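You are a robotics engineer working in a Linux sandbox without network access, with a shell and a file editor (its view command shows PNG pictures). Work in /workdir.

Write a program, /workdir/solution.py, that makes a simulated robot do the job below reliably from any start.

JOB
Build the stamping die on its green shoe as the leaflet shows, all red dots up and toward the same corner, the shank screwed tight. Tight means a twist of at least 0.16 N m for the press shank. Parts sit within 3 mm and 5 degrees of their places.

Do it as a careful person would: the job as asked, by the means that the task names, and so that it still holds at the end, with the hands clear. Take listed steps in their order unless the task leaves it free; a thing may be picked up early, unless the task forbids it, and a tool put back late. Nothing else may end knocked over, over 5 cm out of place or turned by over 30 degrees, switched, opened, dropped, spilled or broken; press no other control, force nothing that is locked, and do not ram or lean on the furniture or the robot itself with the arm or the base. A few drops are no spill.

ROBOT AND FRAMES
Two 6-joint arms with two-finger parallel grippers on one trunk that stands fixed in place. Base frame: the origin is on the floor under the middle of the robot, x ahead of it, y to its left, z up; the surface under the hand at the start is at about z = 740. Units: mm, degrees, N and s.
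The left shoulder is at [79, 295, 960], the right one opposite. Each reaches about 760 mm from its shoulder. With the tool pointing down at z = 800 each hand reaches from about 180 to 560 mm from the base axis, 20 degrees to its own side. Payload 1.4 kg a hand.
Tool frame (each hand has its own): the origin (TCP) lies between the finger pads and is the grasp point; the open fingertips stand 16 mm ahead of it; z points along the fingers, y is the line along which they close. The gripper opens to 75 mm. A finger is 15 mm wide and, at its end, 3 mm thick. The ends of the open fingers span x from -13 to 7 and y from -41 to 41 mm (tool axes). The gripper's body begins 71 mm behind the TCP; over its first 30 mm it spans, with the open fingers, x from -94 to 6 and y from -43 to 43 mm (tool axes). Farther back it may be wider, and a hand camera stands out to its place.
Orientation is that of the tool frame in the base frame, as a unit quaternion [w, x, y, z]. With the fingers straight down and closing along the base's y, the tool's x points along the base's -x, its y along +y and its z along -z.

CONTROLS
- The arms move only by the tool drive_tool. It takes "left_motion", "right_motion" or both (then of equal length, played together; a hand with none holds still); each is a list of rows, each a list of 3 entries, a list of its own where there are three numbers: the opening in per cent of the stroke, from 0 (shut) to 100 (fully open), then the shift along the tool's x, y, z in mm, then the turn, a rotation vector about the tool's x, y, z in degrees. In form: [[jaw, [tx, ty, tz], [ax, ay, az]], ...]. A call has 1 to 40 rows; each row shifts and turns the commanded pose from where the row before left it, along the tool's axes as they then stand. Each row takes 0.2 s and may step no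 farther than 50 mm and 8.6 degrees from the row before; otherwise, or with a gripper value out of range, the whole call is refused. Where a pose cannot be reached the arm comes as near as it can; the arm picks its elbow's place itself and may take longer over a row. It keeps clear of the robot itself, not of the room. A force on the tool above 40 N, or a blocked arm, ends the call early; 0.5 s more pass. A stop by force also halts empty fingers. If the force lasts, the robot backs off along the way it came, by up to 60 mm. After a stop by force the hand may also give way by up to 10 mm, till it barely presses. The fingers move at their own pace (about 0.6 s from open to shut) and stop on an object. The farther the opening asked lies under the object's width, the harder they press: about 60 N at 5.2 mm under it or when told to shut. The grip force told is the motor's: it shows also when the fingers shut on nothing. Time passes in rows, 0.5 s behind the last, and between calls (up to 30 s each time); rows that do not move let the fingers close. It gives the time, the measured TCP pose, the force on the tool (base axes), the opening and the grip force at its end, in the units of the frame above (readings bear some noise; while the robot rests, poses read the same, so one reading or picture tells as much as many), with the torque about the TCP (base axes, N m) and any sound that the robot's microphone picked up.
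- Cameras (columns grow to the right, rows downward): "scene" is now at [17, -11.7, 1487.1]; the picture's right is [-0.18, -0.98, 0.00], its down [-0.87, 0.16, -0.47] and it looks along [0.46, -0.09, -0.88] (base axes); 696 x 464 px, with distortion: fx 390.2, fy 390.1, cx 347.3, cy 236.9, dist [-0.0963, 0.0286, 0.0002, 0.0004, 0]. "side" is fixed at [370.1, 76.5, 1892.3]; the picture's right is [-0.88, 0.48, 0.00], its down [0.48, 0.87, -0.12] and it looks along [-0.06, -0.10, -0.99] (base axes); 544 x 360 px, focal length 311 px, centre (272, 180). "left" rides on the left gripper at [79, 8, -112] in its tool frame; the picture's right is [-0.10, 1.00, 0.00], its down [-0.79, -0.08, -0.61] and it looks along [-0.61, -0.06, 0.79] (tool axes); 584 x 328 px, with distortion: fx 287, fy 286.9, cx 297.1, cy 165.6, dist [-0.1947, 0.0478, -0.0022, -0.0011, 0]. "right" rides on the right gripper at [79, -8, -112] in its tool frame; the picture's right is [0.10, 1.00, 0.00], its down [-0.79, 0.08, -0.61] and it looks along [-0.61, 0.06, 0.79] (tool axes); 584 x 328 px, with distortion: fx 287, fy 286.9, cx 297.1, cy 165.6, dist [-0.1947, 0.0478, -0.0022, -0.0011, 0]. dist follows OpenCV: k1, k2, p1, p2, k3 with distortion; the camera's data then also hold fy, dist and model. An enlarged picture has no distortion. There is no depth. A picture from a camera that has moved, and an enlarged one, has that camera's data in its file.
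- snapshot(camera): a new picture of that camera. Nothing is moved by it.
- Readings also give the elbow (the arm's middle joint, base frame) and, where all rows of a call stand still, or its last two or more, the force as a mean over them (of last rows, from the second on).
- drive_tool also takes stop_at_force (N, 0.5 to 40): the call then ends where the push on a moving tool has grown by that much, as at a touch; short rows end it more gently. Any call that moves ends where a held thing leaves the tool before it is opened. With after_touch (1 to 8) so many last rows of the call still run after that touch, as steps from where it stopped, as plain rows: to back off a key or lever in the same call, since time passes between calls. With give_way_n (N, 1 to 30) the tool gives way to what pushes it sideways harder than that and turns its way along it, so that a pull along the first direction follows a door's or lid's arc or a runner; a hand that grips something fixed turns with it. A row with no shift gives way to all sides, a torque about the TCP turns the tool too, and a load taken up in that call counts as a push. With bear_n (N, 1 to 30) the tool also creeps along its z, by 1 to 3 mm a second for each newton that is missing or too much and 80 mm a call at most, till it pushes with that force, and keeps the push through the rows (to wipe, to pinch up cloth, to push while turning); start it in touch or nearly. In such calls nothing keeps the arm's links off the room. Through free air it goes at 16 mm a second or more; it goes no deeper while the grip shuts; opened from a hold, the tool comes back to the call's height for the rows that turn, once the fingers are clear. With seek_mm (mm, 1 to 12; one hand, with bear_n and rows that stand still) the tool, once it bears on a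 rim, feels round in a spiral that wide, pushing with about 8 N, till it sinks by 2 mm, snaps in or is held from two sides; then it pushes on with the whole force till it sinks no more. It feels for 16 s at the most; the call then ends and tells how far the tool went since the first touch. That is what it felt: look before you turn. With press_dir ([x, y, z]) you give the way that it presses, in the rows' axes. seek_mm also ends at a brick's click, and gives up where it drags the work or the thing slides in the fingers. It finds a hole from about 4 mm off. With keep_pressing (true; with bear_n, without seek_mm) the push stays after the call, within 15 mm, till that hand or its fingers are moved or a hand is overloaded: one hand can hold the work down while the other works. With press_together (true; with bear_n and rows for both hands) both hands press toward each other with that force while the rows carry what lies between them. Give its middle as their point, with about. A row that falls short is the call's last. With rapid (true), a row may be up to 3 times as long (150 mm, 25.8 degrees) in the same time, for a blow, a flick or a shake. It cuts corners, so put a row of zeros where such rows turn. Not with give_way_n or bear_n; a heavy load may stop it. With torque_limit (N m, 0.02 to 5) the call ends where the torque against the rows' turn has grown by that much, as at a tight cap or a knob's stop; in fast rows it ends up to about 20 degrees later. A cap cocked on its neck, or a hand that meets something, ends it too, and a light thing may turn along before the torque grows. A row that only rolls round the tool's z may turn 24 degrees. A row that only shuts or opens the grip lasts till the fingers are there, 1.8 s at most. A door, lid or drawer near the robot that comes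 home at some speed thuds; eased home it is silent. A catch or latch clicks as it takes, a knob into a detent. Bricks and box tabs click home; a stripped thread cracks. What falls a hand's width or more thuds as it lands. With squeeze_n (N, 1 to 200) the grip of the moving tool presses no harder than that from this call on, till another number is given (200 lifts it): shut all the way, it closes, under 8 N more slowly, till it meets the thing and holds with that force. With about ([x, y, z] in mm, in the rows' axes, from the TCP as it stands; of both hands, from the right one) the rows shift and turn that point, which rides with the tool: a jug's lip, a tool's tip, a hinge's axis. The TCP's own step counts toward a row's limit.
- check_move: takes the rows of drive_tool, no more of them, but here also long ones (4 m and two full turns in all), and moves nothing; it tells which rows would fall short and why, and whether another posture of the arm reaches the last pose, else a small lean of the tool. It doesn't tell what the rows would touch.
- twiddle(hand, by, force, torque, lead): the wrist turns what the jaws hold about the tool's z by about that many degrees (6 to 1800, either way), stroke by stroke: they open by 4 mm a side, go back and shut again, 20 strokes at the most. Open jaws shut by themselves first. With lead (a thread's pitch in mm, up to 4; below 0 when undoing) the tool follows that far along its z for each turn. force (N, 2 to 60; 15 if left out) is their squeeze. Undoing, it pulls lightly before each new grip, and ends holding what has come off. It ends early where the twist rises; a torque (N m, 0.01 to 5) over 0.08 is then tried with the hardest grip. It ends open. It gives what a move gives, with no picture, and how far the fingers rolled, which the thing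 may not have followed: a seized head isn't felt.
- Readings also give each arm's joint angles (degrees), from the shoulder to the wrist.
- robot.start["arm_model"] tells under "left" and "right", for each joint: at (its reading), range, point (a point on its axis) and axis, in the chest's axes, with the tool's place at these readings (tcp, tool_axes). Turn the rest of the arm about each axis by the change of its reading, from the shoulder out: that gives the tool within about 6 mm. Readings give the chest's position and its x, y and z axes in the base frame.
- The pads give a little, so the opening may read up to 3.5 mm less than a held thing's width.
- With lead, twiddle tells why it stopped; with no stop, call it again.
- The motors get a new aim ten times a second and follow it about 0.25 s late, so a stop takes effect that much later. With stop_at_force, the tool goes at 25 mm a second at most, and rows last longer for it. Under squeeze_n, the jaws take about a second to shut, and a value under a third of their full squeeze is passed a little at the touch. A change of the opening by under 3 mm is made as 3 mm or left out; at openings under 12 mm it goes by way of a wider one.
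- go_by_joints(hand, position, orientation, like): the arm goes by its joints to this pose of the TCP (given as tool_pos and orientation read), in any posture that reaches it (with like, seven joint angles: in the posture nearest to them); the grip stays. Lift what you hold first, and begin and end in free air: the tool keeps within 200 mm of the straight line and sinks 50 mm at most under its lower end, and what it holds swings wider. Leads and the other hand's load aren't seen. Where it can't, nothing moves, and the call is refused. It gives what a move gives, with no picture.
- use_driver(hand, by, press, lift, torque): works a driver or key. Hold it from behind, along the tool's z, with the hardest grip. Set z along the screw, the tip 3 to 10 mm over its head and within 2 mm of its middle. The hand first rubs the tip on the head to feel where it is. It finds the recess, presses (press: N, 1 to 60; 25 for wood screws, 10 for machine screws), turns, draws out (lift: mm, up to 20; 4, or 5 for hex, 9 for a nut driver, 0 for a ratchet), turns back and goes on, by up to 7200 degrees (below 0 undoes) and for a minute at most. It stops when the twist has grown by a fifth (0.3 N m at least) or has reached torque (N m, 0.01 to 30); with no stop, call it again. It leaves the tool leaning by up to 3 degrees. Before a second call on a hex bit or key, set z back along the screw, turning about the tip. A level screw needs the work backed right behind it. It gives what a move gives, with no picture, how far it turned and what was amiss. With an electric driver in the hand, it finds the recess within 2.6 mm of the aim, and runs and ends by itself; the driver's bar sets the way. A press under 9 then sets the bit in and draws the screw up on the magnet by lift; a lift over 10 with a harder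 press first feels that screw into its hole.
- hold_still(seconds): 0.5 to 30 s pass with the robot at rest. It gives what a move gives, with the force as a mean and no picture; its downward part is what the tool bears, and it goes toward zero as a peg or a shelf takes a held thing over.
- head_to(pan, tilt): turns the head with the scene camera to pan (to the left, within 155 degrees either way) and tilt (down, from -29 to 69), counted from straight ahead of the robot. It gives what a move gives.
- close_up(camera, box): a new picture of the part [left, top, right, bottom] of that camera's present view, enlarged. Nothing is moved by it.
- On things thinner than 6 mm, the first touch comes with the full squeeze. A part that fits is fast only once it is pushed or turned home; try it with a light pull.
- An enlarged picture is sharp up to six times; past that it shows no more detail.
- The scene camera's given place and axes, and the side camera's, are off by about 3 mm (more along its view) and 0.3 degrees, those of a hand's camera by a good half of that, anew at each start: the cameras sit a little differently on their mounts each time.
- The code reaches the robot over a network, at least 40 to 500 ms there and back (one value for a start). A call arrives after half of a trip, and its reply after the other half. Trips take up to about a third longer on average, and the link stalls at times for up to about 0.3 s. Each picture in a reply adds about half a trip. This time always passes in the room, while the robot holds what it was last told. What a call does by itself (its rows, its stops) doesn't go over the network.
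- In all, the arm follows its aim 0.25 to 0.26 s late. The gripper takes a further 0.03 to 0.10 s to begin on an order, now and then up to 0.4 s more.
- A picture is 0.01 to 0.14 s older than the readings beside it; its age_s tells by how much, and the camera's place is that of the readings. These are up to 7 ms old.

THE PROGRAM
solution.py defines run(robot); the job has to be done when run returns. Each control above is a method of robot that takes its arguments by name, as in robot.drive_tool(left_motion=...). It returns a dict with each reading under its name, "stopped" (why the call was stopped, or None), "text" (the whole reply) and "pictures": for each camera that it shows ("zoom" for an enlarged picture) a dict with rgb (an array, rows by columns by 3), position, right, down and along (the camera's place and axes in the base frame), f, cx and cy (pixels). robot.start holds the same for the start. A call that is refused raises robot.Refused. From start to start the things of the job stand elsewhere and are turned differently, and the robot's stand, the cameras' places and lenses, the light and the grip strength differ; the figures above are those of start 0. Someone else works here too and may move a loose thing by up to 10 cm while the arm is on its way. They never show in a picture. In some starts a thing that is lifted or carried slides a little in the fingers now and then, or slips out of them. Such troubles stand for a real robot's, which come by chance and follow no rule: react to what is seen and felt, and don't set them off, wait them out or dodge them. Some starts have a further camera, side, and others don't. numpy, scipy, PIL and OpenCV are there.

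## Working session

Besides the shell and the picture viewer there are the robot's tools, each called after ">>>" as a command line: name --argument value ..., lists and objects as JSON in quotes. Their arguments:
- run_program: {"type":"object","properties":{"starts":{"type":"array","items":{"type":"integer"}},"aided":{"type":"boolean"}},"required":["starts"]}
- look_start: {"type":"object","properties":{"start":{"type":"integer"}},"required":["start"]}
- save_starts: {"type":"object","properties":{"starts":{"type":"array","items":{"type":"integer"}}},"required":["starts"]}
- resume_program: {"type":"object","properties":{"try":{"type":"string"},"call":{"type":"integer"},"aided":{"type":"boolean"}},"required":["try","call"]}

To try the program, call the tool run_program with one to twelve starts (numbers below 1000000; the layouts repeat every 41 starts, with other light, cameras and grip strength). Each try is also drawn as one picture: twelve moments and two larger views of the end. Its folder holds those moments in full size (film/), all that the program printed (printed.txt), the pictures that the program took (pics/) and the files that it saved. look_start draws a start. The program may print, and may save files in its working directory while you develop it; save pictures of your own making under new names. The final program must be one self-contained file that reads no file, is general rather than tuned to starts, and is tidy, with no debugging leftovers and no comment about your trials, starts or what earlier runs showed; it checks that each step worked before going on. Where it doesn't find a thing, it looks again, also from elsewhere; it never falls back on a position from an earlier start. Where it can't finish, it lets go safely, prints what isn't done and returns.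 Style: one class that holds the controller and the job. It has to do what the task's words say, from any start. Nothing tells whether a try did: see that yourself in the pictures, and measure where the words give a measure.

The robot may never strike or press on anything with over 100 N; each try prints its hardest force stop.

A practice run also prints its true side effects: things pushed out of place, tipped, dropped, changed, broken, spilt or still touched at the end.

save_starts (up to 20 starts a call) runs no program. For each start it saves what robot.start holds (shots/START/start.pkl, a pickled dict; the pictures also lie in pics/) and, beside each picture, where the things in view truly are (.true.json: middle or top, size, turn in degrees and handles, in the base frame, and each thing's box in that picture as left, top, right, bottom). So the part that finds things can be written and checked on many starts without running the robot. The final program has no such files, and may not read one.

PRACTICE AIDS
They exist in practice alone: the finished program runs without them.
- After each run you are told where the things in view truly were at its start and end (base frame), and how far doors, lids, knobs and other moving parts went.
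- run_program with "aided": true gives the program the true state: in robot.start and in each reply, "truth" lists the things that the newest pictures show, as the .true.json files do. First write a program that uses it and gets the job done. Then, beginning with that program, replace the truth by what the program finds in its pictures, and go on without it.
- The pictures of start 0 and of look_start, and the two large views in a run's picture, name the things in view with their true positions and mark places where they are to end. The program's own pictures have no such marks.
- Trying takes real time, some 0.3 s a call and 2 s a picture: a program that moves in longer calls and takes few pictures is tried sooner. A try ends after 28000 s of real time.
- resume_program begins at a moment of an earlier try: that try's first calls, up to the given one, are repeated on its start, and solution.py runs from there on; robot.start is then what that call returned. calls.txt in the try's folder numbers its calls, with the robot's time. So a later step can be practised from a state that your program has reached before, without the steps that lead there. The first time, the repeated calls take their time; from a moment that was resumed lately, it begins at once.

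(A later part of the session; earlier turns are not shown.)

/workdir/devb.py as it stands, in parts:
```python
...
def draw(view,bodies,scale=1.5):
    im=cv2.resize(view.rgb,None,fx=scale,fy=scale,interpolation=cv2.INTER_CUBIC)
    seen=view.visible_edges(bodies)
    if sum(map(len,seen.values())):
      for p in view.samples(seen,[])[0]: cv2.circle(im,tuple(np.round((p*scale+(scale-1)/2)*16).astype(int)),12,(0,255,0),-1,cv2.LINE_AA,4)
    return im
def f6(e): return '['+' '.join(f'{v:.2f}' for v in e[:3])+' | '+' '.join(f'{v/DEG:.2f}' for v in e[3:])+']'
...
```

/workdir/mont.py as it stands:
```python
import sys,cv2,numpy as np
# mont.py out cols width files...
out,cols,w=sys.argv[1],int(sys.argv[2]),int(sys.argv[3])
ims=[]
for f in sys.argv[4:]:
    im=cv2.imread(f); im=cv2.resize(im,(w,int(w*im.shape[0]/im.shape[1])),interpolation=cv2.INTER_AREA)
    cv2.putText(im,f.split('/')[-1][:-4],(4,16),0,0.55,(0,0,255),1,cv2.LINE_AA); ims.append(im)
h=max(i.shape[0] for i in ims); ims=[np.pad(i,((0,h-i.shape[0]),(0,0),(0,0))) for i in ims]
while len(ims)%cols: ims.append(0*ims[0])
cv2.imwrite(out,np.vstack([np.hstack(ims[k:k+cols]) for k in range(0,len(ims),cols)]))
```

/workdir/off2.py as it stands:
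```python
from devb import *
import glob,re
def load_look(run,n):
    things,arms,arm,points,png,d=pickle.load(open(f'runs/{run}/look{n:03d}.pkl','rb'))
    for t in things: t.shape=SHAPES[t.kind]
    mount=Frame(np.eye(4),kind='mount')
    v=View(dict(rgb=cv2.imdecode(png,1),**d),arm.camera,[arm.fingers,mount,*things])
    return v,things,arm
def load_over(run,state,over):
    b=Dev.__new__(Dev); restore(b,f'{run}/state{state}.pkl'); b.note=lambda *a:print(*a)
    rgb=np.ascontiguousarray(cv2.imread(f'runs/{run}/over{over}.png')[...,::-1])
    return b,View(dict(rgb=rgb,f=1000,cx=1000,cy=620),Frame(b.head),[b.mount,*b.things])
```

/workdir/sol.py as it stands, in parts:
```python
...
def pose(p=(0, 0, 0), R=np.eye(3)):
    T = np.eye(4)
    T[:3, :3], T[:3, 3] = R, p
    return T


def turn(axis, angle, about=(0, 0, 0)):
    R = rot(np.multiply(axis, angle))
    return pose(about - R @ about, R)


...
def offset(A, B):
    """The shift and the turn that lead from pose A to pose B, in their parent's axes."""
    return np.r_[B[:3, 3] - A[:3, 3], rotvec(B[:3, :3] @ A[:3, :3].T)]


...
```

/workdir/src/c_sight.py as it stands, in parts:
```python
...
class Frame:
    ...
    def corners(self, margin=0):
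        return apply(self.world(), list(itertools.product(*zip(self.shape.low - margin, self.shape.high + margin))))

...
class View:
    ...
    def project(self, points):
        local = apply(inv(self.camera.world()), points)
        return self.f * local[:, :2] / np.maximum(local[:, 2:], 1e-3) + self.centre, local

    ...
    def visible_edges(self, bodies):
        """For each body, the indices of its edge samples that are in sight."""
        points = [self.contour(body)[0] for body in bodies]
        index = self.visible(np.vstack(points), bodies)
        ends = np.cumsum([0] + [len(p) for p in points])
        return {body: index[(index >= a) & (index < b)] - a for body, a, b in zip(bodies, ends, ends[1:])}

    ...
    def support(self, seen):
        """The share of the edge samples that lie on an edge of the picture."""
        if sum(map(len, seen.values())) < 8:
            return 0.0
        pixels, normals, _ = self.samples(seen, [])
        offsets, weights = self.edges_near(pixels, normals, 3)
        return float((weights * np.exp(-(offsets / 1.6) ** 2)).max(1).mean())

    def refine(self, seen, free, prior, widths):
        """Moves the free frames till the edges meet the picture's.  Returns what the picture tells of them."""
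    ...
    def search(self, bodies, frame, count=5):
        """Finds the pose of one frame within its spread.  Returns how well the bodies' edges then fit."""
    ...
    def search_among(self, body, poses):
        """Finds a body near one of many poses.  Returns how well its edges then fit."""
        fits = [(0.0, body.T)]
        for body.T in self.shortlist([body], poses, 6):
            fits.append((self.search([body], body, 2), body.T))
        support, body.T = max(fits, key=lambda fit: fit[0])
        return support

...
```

>>> run_program --starts '[83,86,47,90,50,51,94,56,58,67]'

```text
start 83: the program ran to its end; ended at 925 s after 661 calls; force stops 0; side effects: none; picture: runs/050_start83/film.png
truly, at the start (base frame, mm): die shoe middle [535.0, -143.0, 756.0], turned 57.0 degrees; die insert middle [394.0, -161.0, 750.0], turned -121.0 degrees; guide pillar middle [510.0, -347.0, 802.0], turned -82.0 degrees; strip guide middle [470.0, 69.0, 747.0], turned 121.0 degrees; die spring middle [642.0, -388.0, 756.0], turned 25.0 degrees; guide pillar middle [517.0, -397.0, 802.0], turned -82.0 degrees; strip guide middle [311.0, -261.0, 747.0], turned -179.0 degrees; die spring middle [756.0, -361.0, 756.0], turned 132.0 degrees; stripper plate middle [385.0, 16.0, 744.0], turned -92.0 degrees; punch plate middle [494.0, 261.0, 746.0], turned 120.0 degrees; round punch middle [524.0, -446.0, 775.0], turned -82.0 degrees; square punch middle [338.0, -319.0, 769.0], turned 8.0 degrees; top plate middle [573.0, 52.0, 749.0], turned 69.0 degrees; press shank middle [611.0, -327.0, 753.0], turned -119.0 degrees; shank rest middle [430.0, -440.0, 745.0], turned -90.0 degrees; tool block middle [520.0, -421.0, 755.0], turned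 -82.0 degrees
truly, at the end (base frame, mm): die shoe middle [535.0, -143.0, 756.0], turned 57.0 degrees; die insert middle [535.0, -143.0, 764.0], turned 57.0 degrees; guide pillar middle [567.0, -94.0, 802.0], turned -134.0 degrees; strip guide middle [511.0, -127.0, 771.0], turned 57.0 degrees; die spring middle [504.0, -191.0, 802.0], turned 20.0 degrees; guide pillar middle [504.0, -191.0, 802.0], turned 68.0 degrees; strip guide middle [560.0, -159.0, 771.0], turned 57.0 degrees; die spring middle [567.0, -94.0, 802.0], turned 115.0 degrees; stripper plate middle [536.0, -142.0, 782.0], turned 57.0 degrees; punch plate middle [536.0, -142.0, 824.0], turned 56.0 degrees; round punch middle [527.0, -156.0, 810.0], turned -34.0 degrees; square punch middle [542.0, -132.0, 810.0], turned 56.0 degrees; top plate middle [536.0, -143.0, 839.0], turned 57.0 degrees; press shank middle [536.0, -143.0, 865.0], turned -87.0 degrees; shank rest middle [430.0, -442.0, 745.0], turned -90.0 degrees
Setback: the punch plate slipped out of the fingers.
The die is built.

start 86: the program ran to its end; ended at 895 s after 619 calls; force stops 0; side effects: none; picture: runs/050_start86/film.png
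truly, at the start (base frame, mm): die shoe middle [450.0, -304.0, 756.0], turned -95.0 degrees; die insert middle [326.0, -367.0, 750.0], turned 129.0 degrees; guide pillar middle [501.0, -508.0, 802.0], turned -90.0 degrees; strip guide middle [550.0, -178.0, 747.0], turned -155.0 degrees; die spring middle [569.0, -262.0, 756.0], turned 105.0 degrees; guide pillar middle [501.0, -558.0, 802.0], turned -90.0 degrees; strip guide middle [443.0, -90.0, 747.0], turned -177.0 degrees; die spring middle [399.0, -456.0, 756.0], turned 79.0 degrees; stripper plate middle [337.0, 37.0, 744.0], turned 5.0 degrees; punch plate middle [320.0, -191.0, 746.0], turned 74.0 degrees; round punch middle [501.0, -608.0, 775.0], turned -90.0 degrees; square punch middle [707.0, -575.0, 769.0], turned -5.0 degrees; top plate middle [577.0, -32.0, 749.0], turned -127.0 degrees; press shank middle [564.0, -390.0, 753.0], turned -115.0 degrees
truly, at the end (base frame, mm): die shoe middle [450.0, -304.0, 756.0], turned -95.0 degrees; die insert middle [450.0, -305.0, 764.0], turned -95.0 degrees; guide pillar middle [455.0, -246.0, 802.0], turned 164.0 degrees; strip guide middle [479.0, -307.0, 771.0], turned 85.0 degrees; die spring middle [445.0, -360.0, 802.0], turned 86.0 degrees; guide pillar middle [445.0, -361.0, 802.0], turned 140.0 degrees; strip guide middle [421.0, -302.0, 771.0], turned 85.0 degrees; die spring middle [455.0, -245.0, 802.0], turned -16.0 degrees; stripper plate middle [451.0, -303.0, 782.0], turned -95.0 degrees; punch plate middle [450.0, -303.0, 824.0], turned -95.0 degrees; round punch middle [452.0, -287.0, 810.0], turned -140.0 degrees; square punch middle [449.0, -315.0, 810.0], turned -95.0 degrees; top plate middle [450.0, -303.0, 839.0], turned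 -94.0 degrees; press shank middle [450.0, -303.0, 865.0], turned 126.0 degrees; shank rest middle [432.0, -593.0, 745.0], turned -90.0 degrees
Setback: the hand met something at the square punch.
The die is built.

start 47: the program ran to its end; ended at 1106 s after 679 calls; force stops 0; side effects: none; picture: runs/050_start47/film.png
truly, at the start (base frame, mm): die shoe middle [429.0, -268.0, 756.0], turned 171.0 degrees; die insert middle [265.0, -420.0, 750.0], turned -165.0 degrees; guide pillar middle [425.0, -482.0, 802.0], turned -92.0 degrees; strip guide middle [282.0, -186.0, 747.0], turned 176.0 degrees; die spring middle [257.0, -244.0, 756.0], turned 101.0 degrees; guide pillar middle [424.0, -532.0, 802.0], turned -92.0 degrees; strip guide middle [194.0, -46.0, 747.0], turned 70.0 degrees; die spring middle [560.0, -559.0, 756.0], turned -74.0 degrees; stripper plate middle [266.0, 57.0, 744.0], turned -92.0 degrees; punch plate middle [405.0, 158.0, 746.0], turned -131.0 degrees; round punch middle [423.0, -582.0, 775.0], turned -92.0 degrees; square punch middle [217.0, -527.0, 769.0], turned 153.0 degrees; top plate middle [481.0, -82.0, 749.0], turned 65.0 degrees; press shank middle [424.0, -397.0, 753.0], turned 40.0 degrees; shank rest middle [330.0, -590.0, 745.0], turned -90.0 degrees; tool block middle [423.0, -557.0, 755.0], turned -92.0 degrees
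truly, at the end (base frame, mm): die shoe middle [429.0, -268.0, 756.0], turned 171.0 degrees; die insert middle [429.0, -268.0, 764.0], turned 171.0 degrees; guide pillar middle [486.0, -279.0, 802.0], turned -157.0 degrees; strip guide middle [434.0, -240.0, 771.0], turned 171.0 degrees; die spring middle [486.0, -279.0, 802.0], turned 92.0 degrees; guide pillar middle [371.0, -259.0, 802.0], turned -92.0 degrees; strip guide middle [424.0, -297.0, 771.0], turned -9.0 degrees; die spring middle [372.0, -259.0, 802.0], turned -144.0 degrees; stripper plate middle [429.0, -269.0, 782.0], turned 171.0 degrees; punch plate middle [428.0, -269.0, 824.0], turned 170.0 degrees; round punch middle [444.0, -272.0, 810.0], turned -70.0 degrees; square punch middle [417.0, -267.0, 810.0], turned -10.0 degrees; top plate middle [428.0, -270.0, 839.0], turned -10.0 degrees; press shank middle [428.0, -270.0, 865.0], turned -38.0 degrees; shank rest middle [332.0, -592.0, 745.0], turned -90.0 degrees; tool block middle [423.0, -557.0, 755.0], turned -92.0 degrees
Setback: the guide isn't where it was.
Setback: the guide isn't where it was.
Setback: the spring slipped out of the fingers.
Setback: the spring slipped out of the fingers.
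Setback: the punch plate slipped out of the fingers.
Setback: the square punch slipped out of the fingers.
The die is built.

start 90: the program ran to its end; ended at 958 s after 557 calls; force stops 0; side effects: none; picture: runs/050_start90/film.png
truly, at the start (base frame, mm): die shoe middle [428.0, -135.0, 756.0], turned -42.0 degrees; die insert middle [239.0, -4.0, 750.0], turned 60.0 degrees; guide pillar middle [460.0, -371.0, 802.0], turned -89.0 degrees; strip guide middle [259.0, -165.0, 747.0], turned -88.0 degrees; die spring middle [342.0, -260.0, 756.0], turned -86.0 degrees; guide pillar middle [461.0, -421.0, 802.0], turned -89.0 degrees; strip guide middle [267.0, -255.0, 747.0], turned -89.0 degrees; die spring middle [393.0, -420.0, 756.0], turned 154.0 degrees; stripper plate middle [288.0, 133.0, 744.0], turned 139.0 degrees; punch plate middle [410.0, 150.0, 746.0], turned -90.0 degrees; round punch middle [462.0, -471.0, 775.0], turned -89.0 degrees; square punch middle [547.0, -455.0, 769.0], turned 1.0 degrees; top plate middle [539.0, 184.0, 749.0], turned -70.0 degrees; press shank middle [579.0, -225.0, 753.0], turned 129.0 degrees; tool block middle [461.0, -446.0, 755.0], turned -89.0 degrees; shank rest middle [380.0, -490.0, 745.0], turned -90.0 degrees
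truly, at the end (base frame, mm): die shoe middle [428.0, -135.0, 756.0], turned -42.0 degrees; die insert middle [428.0, -134.0, 764.0], turned -43.0 degrees; guide pillar middle [470.0, -174.0, 802.0], turned -45.0 degrees; strip guide middle [447.0, -114.0, 771.0], turned -42.0 degrees; die spring middle [470.0, -174.0, 802.0], turned -129.0 degrees; guide pillar middle [385.0, -95.0, 802.0], turned -45.0 degrees; strip guide middle [408.0, -157.0, 771.0], turned -43.0 degrees; die spring middle [385.0, -95.0, 802.0], turned 111.0 degrees; stripper plate middle [428.0, -135.0, 782.0], turned -43.0 degrees; punch plate middle [427.0, -134.0, 824.0], turned -43.0 degrees; round punch middle [415.0, -124.0, 810.0], turned 92.0 degrees; square punch middle [436.0, -143.0, 810.0], turned -43.0 degrees; top plate middle [427.0, -134.0, 839.0], turned -43.0 degrees; press shank middle [427.0, -134.0, 865.0], turned 12.0 degrees; shank rest middle [380.0, -493.0, 745.0], turned -90.0 degrees; tool block middle [461.0, -446.0, 755.0], turned -89.0 degrees
Setback: the top plate isn't where it was.
Setback: the shank slipped out of the fingers.
The die is built.

start 50: the program ran to its end; ended at 1010 s after 608 calls; force stops 0; side effects: none; picture: runs/050_start50/film.png
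truly, at the start (base frame, mm): die shoe middle [417.0, -205.0, 756.0], turned -6.0 degrees; die insert middle [262.0, -112.0, 750.0], turned 7.0 degrees; guide pillar middle [472.0, -358.0, 802.0], turned -92.0 degrees; strip guide middle [440.0, -88.0, 747.0], turned 105.0 degrees; die spring middle [315.0, -310.0, 756.0], turned -24.0 degrees; guide pillar middle [470.0, -408.0, 802.0], turned -92.0 degrees; strip guide middle [367.0, -2.0, 747.0], turned -170.0 degrees; die spring middle [318.0, -468.0, 756.0], turned -69.0 degrees; stripper plate middle [259.0, 181.0, 744.0], turned 104.0 degrees; punch plate middle [443.0, 148.0, 746.0], turned 113.0 degrees; round punch middle [469.0, -458.0, 775.0], turned -92.0 degrees; square punch middle [539.0, -346.0, 769.0], turned -155.0 degrees; top plate middle [631.0, 144.0, 749.0], turned -175.0 degrees; press shank middle [231.0, -259.0, 753.0], turned 150.0 degrees; shank rest middle [380.0, -440.0, 745.0], turned -90.0 degrees; tool block middle [470.0, -433.0, 755.0], turned -92.0 degrees
truly, at the end (base frame, mm): die shoe middle [417.0, -205.0, 756.0], turned -6.0 degrees; die insert middle [417.0, -205.0, 764.0], turned -6.0 degrees; guide pillar middle [360.0, -197.0, 802.0], turned -64.0 degrees; strip guide middle [420.0, -176.0, 771.0], turned 174.0 degrees; die spring middle [475.0, -211.0, 802.0], turned 0.0 degrees; guide pillar middle [475.0, -211.0, 802.0], turned -4.0 degrees; strip guide middle [414.0, -234.0, 771.0], turned -7.0 degrees; die spring middle [360.0, -197.0, 802.0], turned 173.0 degrees; stripper plate middle [417.0, -204.0, 782.0], turned -6.0 degrees; punch plate middle [417.0, -204.0, 824.0], turned -7.0 degrees; round punch middle [401.0, -202.0, 810.0], turned -7.0 degrees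; square punch middle [429.0, -205.0, 810.0], turned -6.0 degrees; top plate middle [417.0, -203.0, 839.0], turned 173.0 degrees; press shank middle [417.0, -203.0, 865.0], turned -77.0 degrees; shank rest middle [381.0, -442.0, 745.0], turned -90.0 degrees; tool block middle [469.0, -433.0, 755.0], turned -92.0 degrees
Setback: the spring slipped out of the fingers.
Setback: the punch plate slipped out of the fingers.
The die is built.

start 51: the program ran to its end; ended at 877 s after 582 calls; force stops 0; side effects: none; picture: runs/050_start51/film.png
truly, at the start (base frame, mm): die shoe middle [387.0, -126.0, 756.0], turned -75.0 degrees; die insert middle [259.0, -221.0, 750.0], turned -174.0 degrees; guide pillar middle [506.0, -324.0, 802.0], turned -90.0 degrees; strip guide middle [502.0, -111.0, 747.0], turned 49.0 degrees; die spring middle [432.0, -286.0, 756.0], turned 64.0 degrees; guide pillar middle [506.0, -374.0, 802.0], turned -90.0 degrees; strip guide middle [387.0, 12.0, 747.0], turned 160.0 degrees; die spring middle [263.0, -343.0, 756.0], turned -23.0 degrees; stripper plate middle [293.0, 174.0, 744.0], turned -62.0 degrees; punch plate middle [417.0, 131.0, 746.0], turned 77.0 degrees; round punch middle [506.0, -424.0, 775.0], turned -90.0 degrees; square punch middle [517.0, -196.0, 769.0], turned 84.0 degrees; top plate middle [542.0, 75.0, 749.0], turned 90.0 degrees; press shank middle [350.0, -310.0, 753.0], turned 91.0 degrees; tool block middle [506.0, -399.0, 755.0], turned -90.0 degrees; shank rest middle [380.0, -440.0, 745.0], turned -90.0 degrees
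truly, at the end (base frame, mm): die shoe middle [387.0, -126.0, 756.0], turned -75.0 degrees; die insert middle [387.0, -127.0, 764.0], turned -75.0 degrees; guide pillar middle [373.0, -70.0, 802.0], turned 137.0 degrees; strip guide middle [414.0, -118.0, 771.0], turned -75.0 degrees; die spring middle [373.0, -70.0, 802.0], turned -10.0 degrees; guide pillar middle [402.0, -182.0, 802.0], turned -65.0 degrees; strip guide middle [359.0, -134.0, 771.0], turned 105.0 degrees; die spring middle [402.0, -183.0, 802.0], turned -113.0 degrees; stripper plate middle [387.0, -126.0, 782.0], turned -76.0 degrees; punch plate middle [387.0, -126.0, 824.0], turned -76.0 degrees; round punch middle [383.0, -110.0, 810.0], turned 119.0 degrees; square punch middle [390.0, -138.0, 810.0], turned 104.0 degrees; top plate middle [388.0, -126.0, 839.0], turned 105.0 degrees; press shank middle [388.0, -126.0, 865.0], turned -92.0 degrees; shank rest middle [384.0, -443.0, 745.0], turned -90.0 degrees
The die is built.

start 94: the program ran to its end; ended at 1095 s after 687 calls; force stops 0; side effects: none; picture: runs/050_start94/film.png
truly, at the start (base frame, mm): die shoe middle [404.0, -183.0, 756.0], turned -123.0 degrees; die insert middle [378.0, -21.0, 750.0], turned -32.0 degrees; guide pillar middle [538.0, -304.0, 802.0], turned -88.0 degrees; strip guide middle [544.0, -214.0, 747.0], turned 24.0 degrees; die spring middle [665.0, -389.0, 756.0], turned 72.0 degrees; guide pillar middle [540.0, -354.0, 802.0], turned -88.0 degrees; strip guide middle [468.0, -18.0, 747.0], turned -23.0 degrees; die spring middle [311.0, -470.0, 756.0], turned 102.0 degrees; stripper plate middle [373.0, 232.0, 744.0], turned 52.0 degrees; punch plate middle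 [530.0, 166.0, 746.0], turned -92.0 degrees; round punch middle [541.0, -404.0, 775.0], turned -88.0 degrees; square punch middle [428.0, -343.0, 769.0], turned -144.0 degrees; top plate middle [581.0, -81.0, 749.0], turned 115.0 degrees; press shank middle [607.0, -547.0, 753.0], turned -31.0 degrees; shank rest middle [430.0, -490.0, 745.0], turned -90.0 degrees; tool block middle [540.0, -379.0, 755.0], turned -88.0 degrees
truly, at the end (base frame, mm): die shoe middle [404.0, -183.0, 756.0], turned -124.0 degrees; die insert middle [404.0, -183.0, 764.0], turned -124.0 degrees; guide pillar middle [372.0, -231.0, 802.0], turned 157.0 degrees; strip guide middle [380.0, -166.0, 771.0], turned -124.0 degrees; die spring middle [371.0, -231.0, 802.0], turned 24.0 degrees; guide pillar middle [437.0, -135.0, 802.0], turned -77.0 degrees; strip guide middle [428.0, -199.0, 771.0], turned -124.0 degrees; die spring middle [437.0, -134.0, 802.0], turned -154.0 degrees; stripper plate middle [404.0, -183.0, 782.0], turned -124.0 degrees; punch plate middle [404.0, -183.0, 824.0], turned -125.0 degrees; round punch middle [413.0, -170.0, 810.0], turned -50.0 degrees; square punch middle [397.0, -193.0, 810.0], turned -124.0 degrees; top plate middle [404.0, -183.0, 839.0], turned 56.0 degrees; press shank middle [404.0, -183.0, 865.0], turned 147.0 degrees; shank rest middle [431.0, -491.0, 745.0], turned -90.0 degrees
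Setback: the pillar isn't down in its place.
Setback: the stripper isn't where it was.
Setback: the shank slipped out of the fingers.
The die is built.

start 56: the program ran to its end; ended at 819 s after 492 calls; force stops 0; side effects: none; picture: runs/050_start56/film.png
truly, at the start (base frame, mm): die shoe middle [466.0, -327.0, 756.0], turned -99.0 degrees; die insert middle [415.0, -186.0, 750.0], turned 145.0 degrees; guide pillar middle [539.0, -477.0, 802.0], turned -85.0 degrees; strip guide middle [252.0, -215.0, 747.0], turned 101.0 degrees; die spring middle [350.0, -283.0, 756.0], turned 44.0 degrees; guide pillar middle [544.0, -526.0, 802.0], turned -85.0 degrees; strip guide middle [515.0, -178.0, 747.0], turned -2.0 degrees; die spring middle [240.0, -568.0, 756.0], turned 123.0 degrees; stripper plate middle [334.0, 104.0, 744.0], turned 97.0 degrees; punch plate middle [292.0, -86.0, 746.0], turned -55.0 degrees; round punch middle [548.0, -576.0, 775.0], turned -85.0 degrees; square punch middle [436.0, -701.0, 769.0], turned 27.0 degrees; top plate middle [457.0, 7.0, 749.0], turned -95.0 degrees; press shank middle [356.0, -369.0, 753.0], turned 150.0 degrees; shank rest middle [380.0, -590.0, 745.0], turned -90.0 degrees; tool block middle [546.0, -551.0, 755.0], turned -85.0 degrees
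truly, at the end (base frame, mm): die shoe middle [466.0, -327.0, 756.0], turned -99.0 degrees; die insert middle [466.0, -328.0, 764.0], turned -100.0 degrees; guide pillar middle [475.0, -270.0, 802.0], turned -55.0 degrees; strip guide middle [494.0, -332.0, 771.0], turned 80.0 degrees; die spring middle [475.0, -270.0, 802.0], turned -56.0 degrees; guide pillar middle [455.0, -384.0, 802.0], turned 23.0 degrees; strip guide middle [437.0, -323.0, 771.0], turned -100.0 degrees; die spring middle [455.0, -384.0, 802.0], turned 174.0 degrees; stripper plate middle [465.0, -327.0, 782.0], turned -99.0 degrees; punch plate middle [465.0, -326.0, 824.0], turned -100.0 degrees; round punch middle [468.0, -310.0, 811.0], turned -161.0 degrees; square punch middle [463.0, -338.0, 810.0], turned 80.0 degrees; top plate middle [465.0, -326.0, 839.0], turned -100.0 degrees; press shank middle [465.0, -326.0, 865.0], turned 82.0 degrees; shank rest middle [381.0, -590.0, 745.0], turned -90.0 degrees
The die is built.

start 58: the program ran to its end; ended at 872 s after 504 calls; force stops 0; side effects: none; picture: runs/050_start58/film.png
truly, at the start (base frame, mm): die shoe middle [474.0, -255.0, 756.0], turned -16.0 degrees; die insert middle [306.0, -59.0, 750.0], turned 35.0 degrees; guide pillar middle [505.0, -434.0, 802.0], turned -93.0 degrees; strip guide middle [257.0, -289.0, 747.0], turned 173.0 degrees; die spring middle [321.0, -506.0, 756.0], turned -157.0 degrees; guide pillar middle [502.0, -484.0, 802.0], turned -93.0 degrees; strip guide middle [408.0, -126.0, 747.0], turned -158.0 degrees; die spring middle [324.0, -144.0, 756.0], turned -4.0 degrees; stripper plate middle [299.0, 114.0, 744.0], turned -107.0 degrees; punch plate middle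 [415.0, 33.0, 746.0], turned 70.0 degrees; round punch middle [499.0, -534.0, 775.0], turned -93.0 degrees; square punch middle [326.0, -316.0, 769.0], turned 105.0 degrees; top plate middle [543.0, -68.0, 749.0], turned -80.0 degrees; press shank middle [629.0, -475.0, 753.0], turned -158.0 degrees; shank rest middle [380.0, -540.0, 745.0], turned -90.0 degrees; tool block middle [501.0, -509.0, 755.0], turned -93.0 degrees
truly, at the end (base frame, mm): die shoe middle [474.0, -255.0, 756.0], turned -16.0 degrees; die insert middle [473.0, -254.0, 764.0], turned -16.0 degrees; guide pillar middle [418.0, -238.0, 802.0], turned -163.0 degrees; strip guide middle [481.0, -226.0, 771.0], turned 164.0 degrees; die spring middle [530.0, -271.0, 802.0], turned -55.0 degrees; guide pillar middle [530.0, -271.0, 802.0], turned -93.0 degrees; strip guide middle [466.0, -282.0, 771.0], turned 164.0 degrees; die spring middle [418.0, -237.0, 802.0], turned -19.0 degrees; stripper plate middle [474.0, -254.0, 782.0], turned -17.0 degrees; punch plate middle [474.0, -254.0, 824.0], turned -17.0 degrees; round punch middle [458.0, -249.0, 811.0], turned -17.0 degrees; square punch middle [485.0, -258.0, 810.0], turned -17.0 degrees; top plate middle [474.0, -254.0, 839.0], turned -16.0 degrees; press shank middle [474.0, -254.0, 865.0], turned 57.0 degrees; shank rest middle [382.0, -541.0, 745.0], turned -90.0 degrees
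The die is built.

start 67: the program ran to its end; ended at 991 s after 657 calls; force stops 0; side effects: none; picture: runs/050_start67/film.png
truly, at the start (base frame, mm): die shoe middle [424.0, -100.0, 756.0], turned -49.0 degrees; die insert middle [249.0, 200.0, 750.0], turned -89.0 degrees; guide pillar middle [481.0, -269.0, 802.0], turned -90.0 degrees; strip guide middle [256.0, 84.0, 747.0], turned 53.0 degrees; die spring middle [281.0, -252.0, 756.0], turned 169.0 degrees; guide pillar middle [481.0, -319.0, 802.0], turned -90.0 degrees; strip guide middle [281.0, -35.0, 747.0], turned 41.0 degrees; die spring middle [290.0, -152.0, 756.0], turned 99.0 degrees; stripper plate middle [346.0, 185.0, 744.0], turned -99.0 degrees; punch plate middle [452.0, 370.0, 746.0], turned -173.0 degrees; round punch middle [482.0, -369.0, 775.0], turned -90.0 degrees; square punch middle [381.0, -544.0, 769.0], turned 142.0 degrees; top plate middle [526.0, 220.0, 749.0], turned -17.0 degrees; press shank middle [581.0, -314.0, 753.0], turned -138.0 degrees; shank rest middle [380.0, -390.0, 745.0], turned -90.0 degrees; tool block middle [482.0, -344.0, 755.0], turned -90.0 degrees
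truly, at the end (base frame, mm): die shoe middle [424.0, -100.0, 756.0], turned -49.0 degrees; die insert middle [424.0, -99.0, 764.0], turned -48.0 degrees; guide pillar middle [462.0, -143.0, 802.0], turned -50.0 degrees; strip guide middle [446.0, -81.0, 771.0], turned 131.0 degrees; die spring middle [462.0, -144.0, 802.0], turned -90.0 degrees; guide pillar middle [386.0, -55.0, 802.0], turned -50.0 degrees; strip guide middle [402.0, -119.0, 771.0], turned 132.0 degrees; die spring middle [386.0, -55.0, 802.0], turned 50.0 degrees; stripper plate middle [424.0, -99.0, 782.0], turned -49.0 degrees; punch plate middle [424.0, -99.0, 824.0], turned -50.0 degrees; round punch middle [414.0, -87.0, 810.0], turned -35.0 degrees; square punch middle [432.0, -108.0, 810.0], turned -50.0 degrees; top plate middle [424.0, -99.0, 839.0], turned 131.0 degrees; press shank middle [424.0, -99.0, 865.0], turned -174.0 degrees; shank rest middle [380.0, -392.0, 745.0], turned -90.0 degrees
Setback: the guide isn't where it was.
The die is built.
```

```bash
cd /workdir
for s in 83 86 47 90 50 51 94 56 58 67; do echo == $s; awk '/MARK straighten/{f=1} f' runs/050_start$s/log.txt | grep -A1 -B1 'gauge fit' | grep -v 'gauge [0-9]' | cut -c1-70 | grep -v '   \. ' | tr '\n' ' ' ; awk '/MARK straighten/{f=1} f' runs/050_start$s/log.txt | grep -A1 'gauge [0-9]' | grep error; done; ls runs/050_start47 | grep -v -e look -e state -e over
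```

```text
== 83
 892.7 gauge fit 0.86 --  924.8 gauge fit 0.86  892.7 error [0.04 0.35 -0.01 | 0.14 -0.63 -1.59]
 924.8 error [0.65 0.18 -0.24 | 0.88 0.43 0.07]
== 86
 833.5 gauge fit 0.85 --  862.4 gauge fit 0.85 --  894.8 gauge fit 0.86  833.5 error [0.51 1.79 -0.06 | 0.15 -0.56 -1.50]
 862.4 error [0.26 1.75 -0.11 | 0.13 0.78 -0.14]
 894.8 error [-0.05 1.44 -0.14 | 0.07 1.00 0.35]
== 47
1080.5 gauge fit 0.78 -- 1105.9 gauge fit 0.81 1080.5 error [-1.14 0.08 -0.19 | 0.13 -0.16 -3.39]
1105.9 error [-0.78 -0.76 0.03 | -0.13 -0.25 -1.11]
== 90
 929.6 gauge fit 0.82 --  957.9 gauge fit 0.83  929.6 error [-0.62 1.33 -0.33 | -0.20 -0.01 -1.85]
 957.9 error [-1.04 0.65 0.20 | -0.20 0.13 -0.48]
== 50
 983.4 gauge fit 0.77 -- 1010.0 gauge fit 0.82  983.4 error [-0.04 0.18 0.08 | 0.43 -0.08 -3.99]
1010.0 error [0.23 0.50 0.11 | 0.37 -0.13 -0.19]
== 51
 845.0 gauge fit 0.84 --  877.0 gauge fit 0.85  845.0 error [0.39 0.44 0.25 | -0.06 -0.60 -2.61]
 877.0 error [0.25 0.40 0.16 | -0.14 -0.32 -0.55]
== 94
1059.4 gauge fit 0.87 -- 1094.3 gauge fit 0.90 1059.4 error [-0.12 0.39 -0.28 | 0.25 -0.32 -2.47]
1094.3 error [-0.24 0.04 0.04 | 0.02 -0.24 -0.45]
== 56
 779.4 gauge fit 0.85 --  818.0 gauge fit 0.86  779.4 error [-0.51 0.99 0.02 | -0.10 -0.15 -2.93]
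 818.0 error [-0.63 1.09 -0.13 | -0.07 0.00 -0.31]
== 58
 837.3 gauge fit 0.80 --  870.9 gauge fit 0.83  837.3 error [-0.15 0.77 0.05 | 0.51 -0.26 -2.43]
 870.9 error [-0.07 0.70 0.32 | 0.04 -0.11 -0.26]
== 67
 958.7 gauge fit 0.85 --  990.5 gauge fit 0.85  958.7 error [-0.30 0.97 0.08 | 0.01 -0.23 -1.91]
 990.5 error [-0.58 0.77 -0.05 | -0.07 0.08 -0.48]
calls.txt
film
film.png
gauge256.pkl
gauge265.pkl
log.txt
pics
printed.txt
solution.py
```

```bash
cd /workdir && grep -n SETBACK runs/050_start94/log.txt runs/050_start86/log.txt runs/050_start47/log.txt; python3 lg.py runs/050_start94 | sed -n 1,16p | cut -c1-420; T=$(grep 'SETBACK the hand met' runs/050_start86/log.txt | awk '{print $1}'); python3 lg.py runs/050_start86 $(echo "$T-10" | bc) $T 190
```

```text
runs/050_start94/log.txt:167: 180.4 SETBACK the pillar isn't down in its place
runs/050_start94/log.txt:254: 293.6 SETBACK the stripper isn't where it was
runs/050_start94/log.txt:641: 744.6 SETBACK the shank slipped out of the fingers
runs/050_start86/log.txt:422: 409.7 SETBACK the hand met something at the square punch
runs/050_start47/log.txt:145: 180.3 SETBACK the guide isn't where it was
runs/050_start47/log.txt:161: 222.6 SETBACK the guide isn't where it was
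runs/050_start47/log.txt:328: 411.4 SETBACK the spring slipped out of the fingers
runs/050_start47/log.txt:379: 476.0 SETBACK the spring slipped out of the fingers
runs/050_start47/log.txt:435: 540.1 SETBACK the punch plate slipped out of the fingers
runs/050_start47/log.txt:540: 684.5 SETBACK the square punch slipped out of the fingers

1.9 #3 recover
10.5 #14 insert 0.7 (1.6,0d,z14) (0.5,0d,z13) (0.5,1d,z5) (0.3,0d,z0) (0.5,0d,z0)
73.9 #46 guide 0.6 (1.0,0d,z13) (0.5,0d,z5) (1.4,1d,z-0) (0.5,2d,z-1)
104.4 #68 guide 1.0 (0.4,1d,z13) (0.1,1d,z5) (0.7,0d,z-0) (0.3,0d,z-1)
136.4 #92 pillar 0.2 W  hold 44 pillar 0.79 [-9.48 0.13 28.60 | 2.08 7.10 -0.01]  hold 45 pillar 0.66 [2.00 0.94 -1.39 | -0.70 -3.20 0.05] (2.1,3d,z17)  hold 46 pillar 0.63 [-1.34 -0.07 -4.29 | 0.16 -2.26 -0.01] (1.3,3d,z26)  hold 47 pillar 0.51 [0.00 0.00 0.00 | 0.00 0.00 0.00] (1.0,0d,z21)  hold 48 pillar 0.49 [0.00 0.00 0.00 | 0.00 0.00 0.00] (1.2,0d,z15)  hold 49 pillar 0.57 [-0.35 -0.64 0.10 | 0.16 -0.21 -0.01] 
 180.4 SETBACK the pillar isn't down in its place
180.4 #118 recover look 51 pillar [0.73 0.36 0.34]FAIL
194.2 #130 pillar 0.2 (1.6,1d,z22) (0.9,1d,z21) (0.9,0d,z13) (0.7,0d,z0) (0.7,1d,z-1)
230.5 #154 pillar 3.6 ((4.3), 'right', ([510.9, -79.1, 748. ])) (0.5,1d,z22) (1.3,1d,z14) (1.0,1d,z2) (0.6,0d,z1)
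270.6 #180 stripper inf ((2.2), 'left', ([361.1, 77.5, 740. ])) look 77 stripper [0.25 0.25 0.  ]FAIL
 293.6 SETBACK the stripper isn't where it was
293.6 #187 recover
298.3 #197 stripper inf ((2.2), 'left', ([301.0, 121.3, 740. ]))
334.9 #218 stripper 1.3 (0.6,1d,z85) (1.3,0d,z75) (1.8,0d,z0) (0.5,1d,z1)
386.9 #250 spring 0.3 (1.4,1d,z75) (0.5,1d,z73) (0.5,0d,z68) (1.0,0d,z-1) (0.4,3d,z1)
bash: bc: command not found
```

```bash
cd /workdir && python3 lg.py runs/050_start94 150 196 150; python3 lg.py runs/050_start86 400 410 190; R=runs/050_start94; python3 mont.py /tmp/m.png 3 500 $R/look043.jpg $R/look044.jpg $R/look046.jpg $R/look048.jpg $R/look050.jpg $R/look051.jpg
```

```text
 150.2 . r 8 miss [0.4 -0.4 -0.1 | 0.0 -0.1 -0.2] F [-0.3, 0.7, 0.6] Tz 0.0 gap 28.10 0.10 
 150.2 look 41 pillar [0.78 0.78 0.58] f 262 rel [-0.05 -0.77 0.44 | -0.24 0.13 -0.06] 
 151.8 . r 1 miss [0.5 -0.2 -0.3 | 0.0 0.0 -0.1] F [2.6, 0.9, 2.6] Tz -0.0 gap 14.90 59.80 
 153.8 . r 7 miss [-1.6 -1.1 -3.4 | 0.0 0.2 -0.2] F [-0.8, -0.4, -2.0] Tz -0.0 gap 14.90 60.00 
 153.8 hold 42 pillar 0.85 [-0.29 -0.58 0.09 | 0.46 0.25 -0.00]
 161.5 . r 32 miss [-1.2 -0.6 2.7 | -0.2 -0.1 0.4] F [-0.2, -0.3, -1.0] Tz 0.0 gap 14.90 60.30 
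 161.5 hold 43 pillar 0.72 [0.46 0.36 0.26 | -0.35 -0.11 0.00]
 163.2 . r 3 miss [0.9 0.0 0.1 | -0.2 -0.0 -0.1] F [-0.3, 0.1, -0.5] Tz 0.0 gap 14.90 60.10 
 163.2 hold 44 pillar 0.79 [-9.48 0.13 28.60 | 2.08 7.10 -0.01]
 163.2 look 44 shoe [0.79 0.79 0.73] f 334 rel [-2.36 2.56 0.42 | 0.08 0.15 0.16] 
 166.0 . r 6 miss [-1.1 -0.3 -3.6 | 0.1 0.2 0.2] F [1.1, -0.8, -1.6] Tz -0.0 gap 14.90 60.20 
 166.0 hold 45 pillar 0.66 [2.00 0.94 -1.39 | -0.70 -3.20 0.05]
 166.0 look 45 shoe [0.83 0.83 0.59] f 504 rel [-0.17 -0.03 -1.33 | 0.24 -0.17 -0.15] 
 166.0 error [-0.8 2.0 17.2 | -3.1 -1.3 -0.0]
 167.9 . r 3 miss [-1.2 0.1 0.2 | -0.4 -0.2 -0.4] F [-0.5, -0.5, -2.8] Tz -0.0 gap 14.90 60.20 
 167.9 hold 46 pillar 0.63 [-1.34 -0.07 -4.29 | 0.16 -2.26 -0.01]
 167.9 look 46 shoe [0.83 0.83 0.61] f 514 rel [-0.60 -1.02 0.58 | 0.39 0.03 0.01] 
 167.9 error [-0.8 -1.0 26.4 | -2.9 -0.9 -0.5]
 170.1 . r 2 miss [1.2 -0.4 0.4 | 0.3 -0.1 -0.1] F [0.8, 0.1, -2.0] Tz -0.0 gap 14.90 59.50 
 170.1 hold 47 pillar 0.51 [0.00 0.00 0.00 | 0.00 0.00 0.00]
 170.1 look 47 shoe [0.82 0.82 0.65] f 526 rel [0.31 -0.35 -0.33 | 0.15 -0.28 -0.01] 
 170.1 error [0.8 -0.5 21.1 | -0.0 -0.1 -0.1]
 173.2 . r 6 miss [-0.0 0.8 1.9 | -0.0 -0.1 0.0] F [-1.0, -0.3, -0.6] Tz -0.0 gap 14.90 59.90 
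 173.2 hold 48 pillar 0.49 [0.00 0.00 0.00 | 0.00 0.00 0.00]
 173.2 look 48 shoe [0.84 0.84 0.65] f 536 rel [0.68 1.34 0.12 | 0.11 0.11 -0.20] 
 173.2 error [1.1 -0.5 15.1 | 0.0 -0.2 -0.2]
 176.2 . r 6 miss [0.0 0.6 1.2 | -0.1 0.3 0.2] F [-0.9, 0.4, -0.3] Tz -0.0 gap 14.90 59.50 
 176.2 hold 49 pillar 0.57 [-0.35 -0.64 0.10 | 0.16 -0.21 -0.01]
 176.2 look 49 shoe [0.81 0.81 0.67] f 474 rel [0.04 -0.22 0.09 | 0.01 0.03 0.01] 
 176.2 error [-1.1 0.2 -1.8 | -0.3 0.3 0.2]
 178.5 . r 1 miss [0.2 0.8 1.1 | -0.1 0.3 0.2] F [-0.1, 0.1, -0.5] Tz -0.0 gap 23.10 0.10 
 180.4 . r 6 miss [1.8 0.8 0.9 | 0.1 -0.2 0.0] F [-0.8, -0.2, -0.2] Tz 0.0 gap 23.10 0.10 
 180.4 look 50 pillar [0.74 0.41 0.47] f 404 rel [0.08 -0.96 0.42 | -0.30 0.05 0.02] FAILED
 180.4 SETBACK the pillar isn't down in its place
 180.4 MARK recover 118
 185.5 . r 19 miss [-0.2 -1.4 -1.0 | 0.3 0.1 0.0] F [-0.1, -0.7, -0.1] Tz 0.0 gap 23.10 0.00 
 194.2 . r 18 miss [1.2 1.2 1.2 | 0.2 -0.2 -0.0] F [-2.2, -1.6, -0.2] Tz -0.0 gap 74.90 0.10 
 194.2 look 51 pillar [0.73 0.36 0.34] f 422 rel [0.07 -0.48 0.23 | -0.15 0.02 0.01] FAILED
 194.2 seek pillar 0.64 [ 542.79 -141.63 748. ] [-0.29 -0.96 0. ]
 194.2 MARK pillar 130
 194.2 plan pillar 0.27 None None

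 401.1 . r 6 miss [1.3 0.3 -3.0 | 0.0 -0.3 0.1] F [-0.4, -0.6, 0.2] Tz -0.0 gap 20.60 0.00 
 401.1 look 125 round punch [0.78 0.65 0. ] f 477 rel [0.11 -0.31 -0.32 | -0.19 0.14 0.08] 
 401.1 error [-0.0 -0.6 0.1 | 0.1 -0.3 -0.1]
 401.1 MARK square punch 290
 401.1 plan square punch inf (np.float64(6.692618516851721), 'right', array([ 472.97, -439.23, 740. ])) (np.float64(8.338136954262712), 'right', array([-55. , 95.26, 0. ]))
 407.9 . r 19 miss [-0.2 1.5 1.5 | 0.6 -0.1 -0.1] F [-2.6, 0.2, 1.3] Tz 0.0 gap 75.00 0.00 
 407.9 look 126 square punch [0.84 0.84 0.96] f 673 rel [-10.07 -0.95 -3.51 | 0.84 0.76 -2.60] 
 409.7 . r 5 miss [-3.1 0.1 -9.5 | 0.7 1.6 -0.3] F [1.0, -0.2, -0.9] Tz -0.0 gap 42.00 0.10 
 409.7 SETBACK the hand met something at the square punch
 409.7 MARK recover 293
```

View /tmp/m.png

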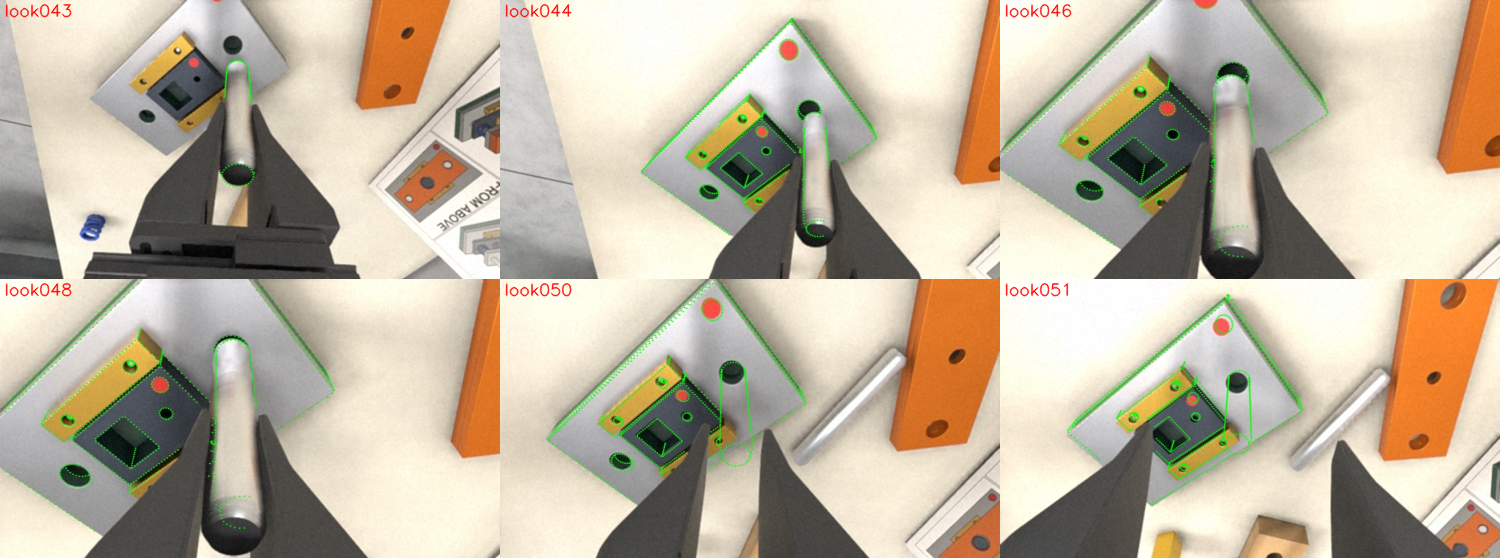

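```bash
cd /workdir && cat > t_c.py <<'EOF'
from off2 import *
import sys
v,things,arm=load_look(sys.argv[1],int(sys.argv[2]))
part=arm.held
def w(name):
    seen=v.visible_edges([part]); print(name,round(v.support(seen),2),len(seen[part]),f6(offset(part.seat,part.T)))
    im=draw(v,[part],4); P=v.project(part.corners())[0]*4; lo=np.maximum(P.min(0)-90,0).astype(int); hi=(P.max(0)+90).astype(int)
    if name=='start': w.box=lo,hi
    lo,hi=w.box; cv2.imwrite(f'/tmp/{name}.png',im[lo[1]:hi[1],lo[0]:hi[0],::-1])
w('start')
v.refine(v.visible_edges([part]), [part], [part.seat], (4, 3, 3)); w('steady')
part.T, part.cov = part.seat, SLIPPED
v.search([part], part); w('slipped')
down = -part.parent.T[2, :3] * [1, 0, 1]
slips = itertools.product(np.arange(0, part.shape.sizes[2] / 2, 8), np.arange(-60, 61, 15) * DEG)
v.search_among(part, [turn(Y, swing) @ pose(slide * down) @ part.seat for slide, swing in slips]); w('far')
EOF
OMP_NUM_THREADS=1 python3 t_c.py 050_start94 44 && python3 mont.py /tmp/m.png 3 380 /tmp/steady.png /tmp/slipped.png /tmp/far.png
echo; for f in runs/0{39,43,45,50}_*/log.txt; do grep -H ' hold ' $f | awk '{gsub(/[][|]/," "); n=NF; d=sqrt($(n-5)^2+$(n-4)^2+$(n-3)^2); r=sqrt($(n-2)^2+$(n-1)^2+$n^2); if (d>6||r>10) print $0}' ; done | sed 's/runs\///; s/\/log.txt://; s/  */ /g' | head -70
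```

```text
start 0.52 97 [0.17 -0.22 0.35 | 0.11 0.13 -0.00]
steady 0.62 97 [-0.37 -0.52 1.39 | 0.34 0.14 -0.00]
slipped 0.66 98 [-1.17 -0.69 3.56 | 0.52 0.80 -0.01]
far 0.79 99 [-9.22 -0.03 28.84 | 2.14 7.19 -0.01]

039_start22 215.5 hold 61 pillar 0.71 6.41 0.03 3.04 -0.57 6.43 0.06 
039_start22 219.7 hold 62 pillar 0.79 -31.51 -0.43 23.96 0.61 -21.07 0.04 
039_start22 222.3 hold 63 pillar 0.69 9.39 -0.02 1.74 0.21 4.77 0.04 
039_start22 224.2 hold 64 pillar 0.89 16.58 -0.17 4.45 0.19 10.34 0.00 
039_start26 717.5 hold 216 shank 0.79 2.22 -0.34 13.45 0.70 0.04 -0.10 
043_start27 421.4 hold 128 punch plate 0.91 -0.16 0.04 6.65 -0.29 -0.06 -0.02 
043_start27 637.7 hold 194 top plate 0.89 -0.06 -0.09 7.05 -0.27 -1.02 -0.19 
043_start66 138.7 hold 52 pillar 0.81 0.58 0.84 39.19 -0.48 1.51 0.00 
043_start66 575.4 hold 177 top plate 0.92 1.51 0.02 6.33 -0.19 -0.43 -0.08 
045_start62 284.1 hold 79 pillar 0.57 6.29 0.46 3.82 -0.22 5.97 0.12 
045_start69 633.7 hold 126 spring 0.75 -2.19 0.22 21.09 -0.79 1.07 -0.07 
045_start70 606.1 hold 139 round punch 0.61 -17.59 0.12 -6.16 -0.98 -21.76 -0.29 
050_start51 247.2 hold 75 pillar 0.75 -110.34 -0.10 -23.59 -1.35 -54.49 -0.66 
050_start51 251.2 hold 76 pillar 0.90 108.90 0.74 57.80 1.02 55.15 0.43 
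050_start94 163.2 hold 44 pillar 0.79 -9.48 0.13 28.60 2.08 7.10 -0.01 
```

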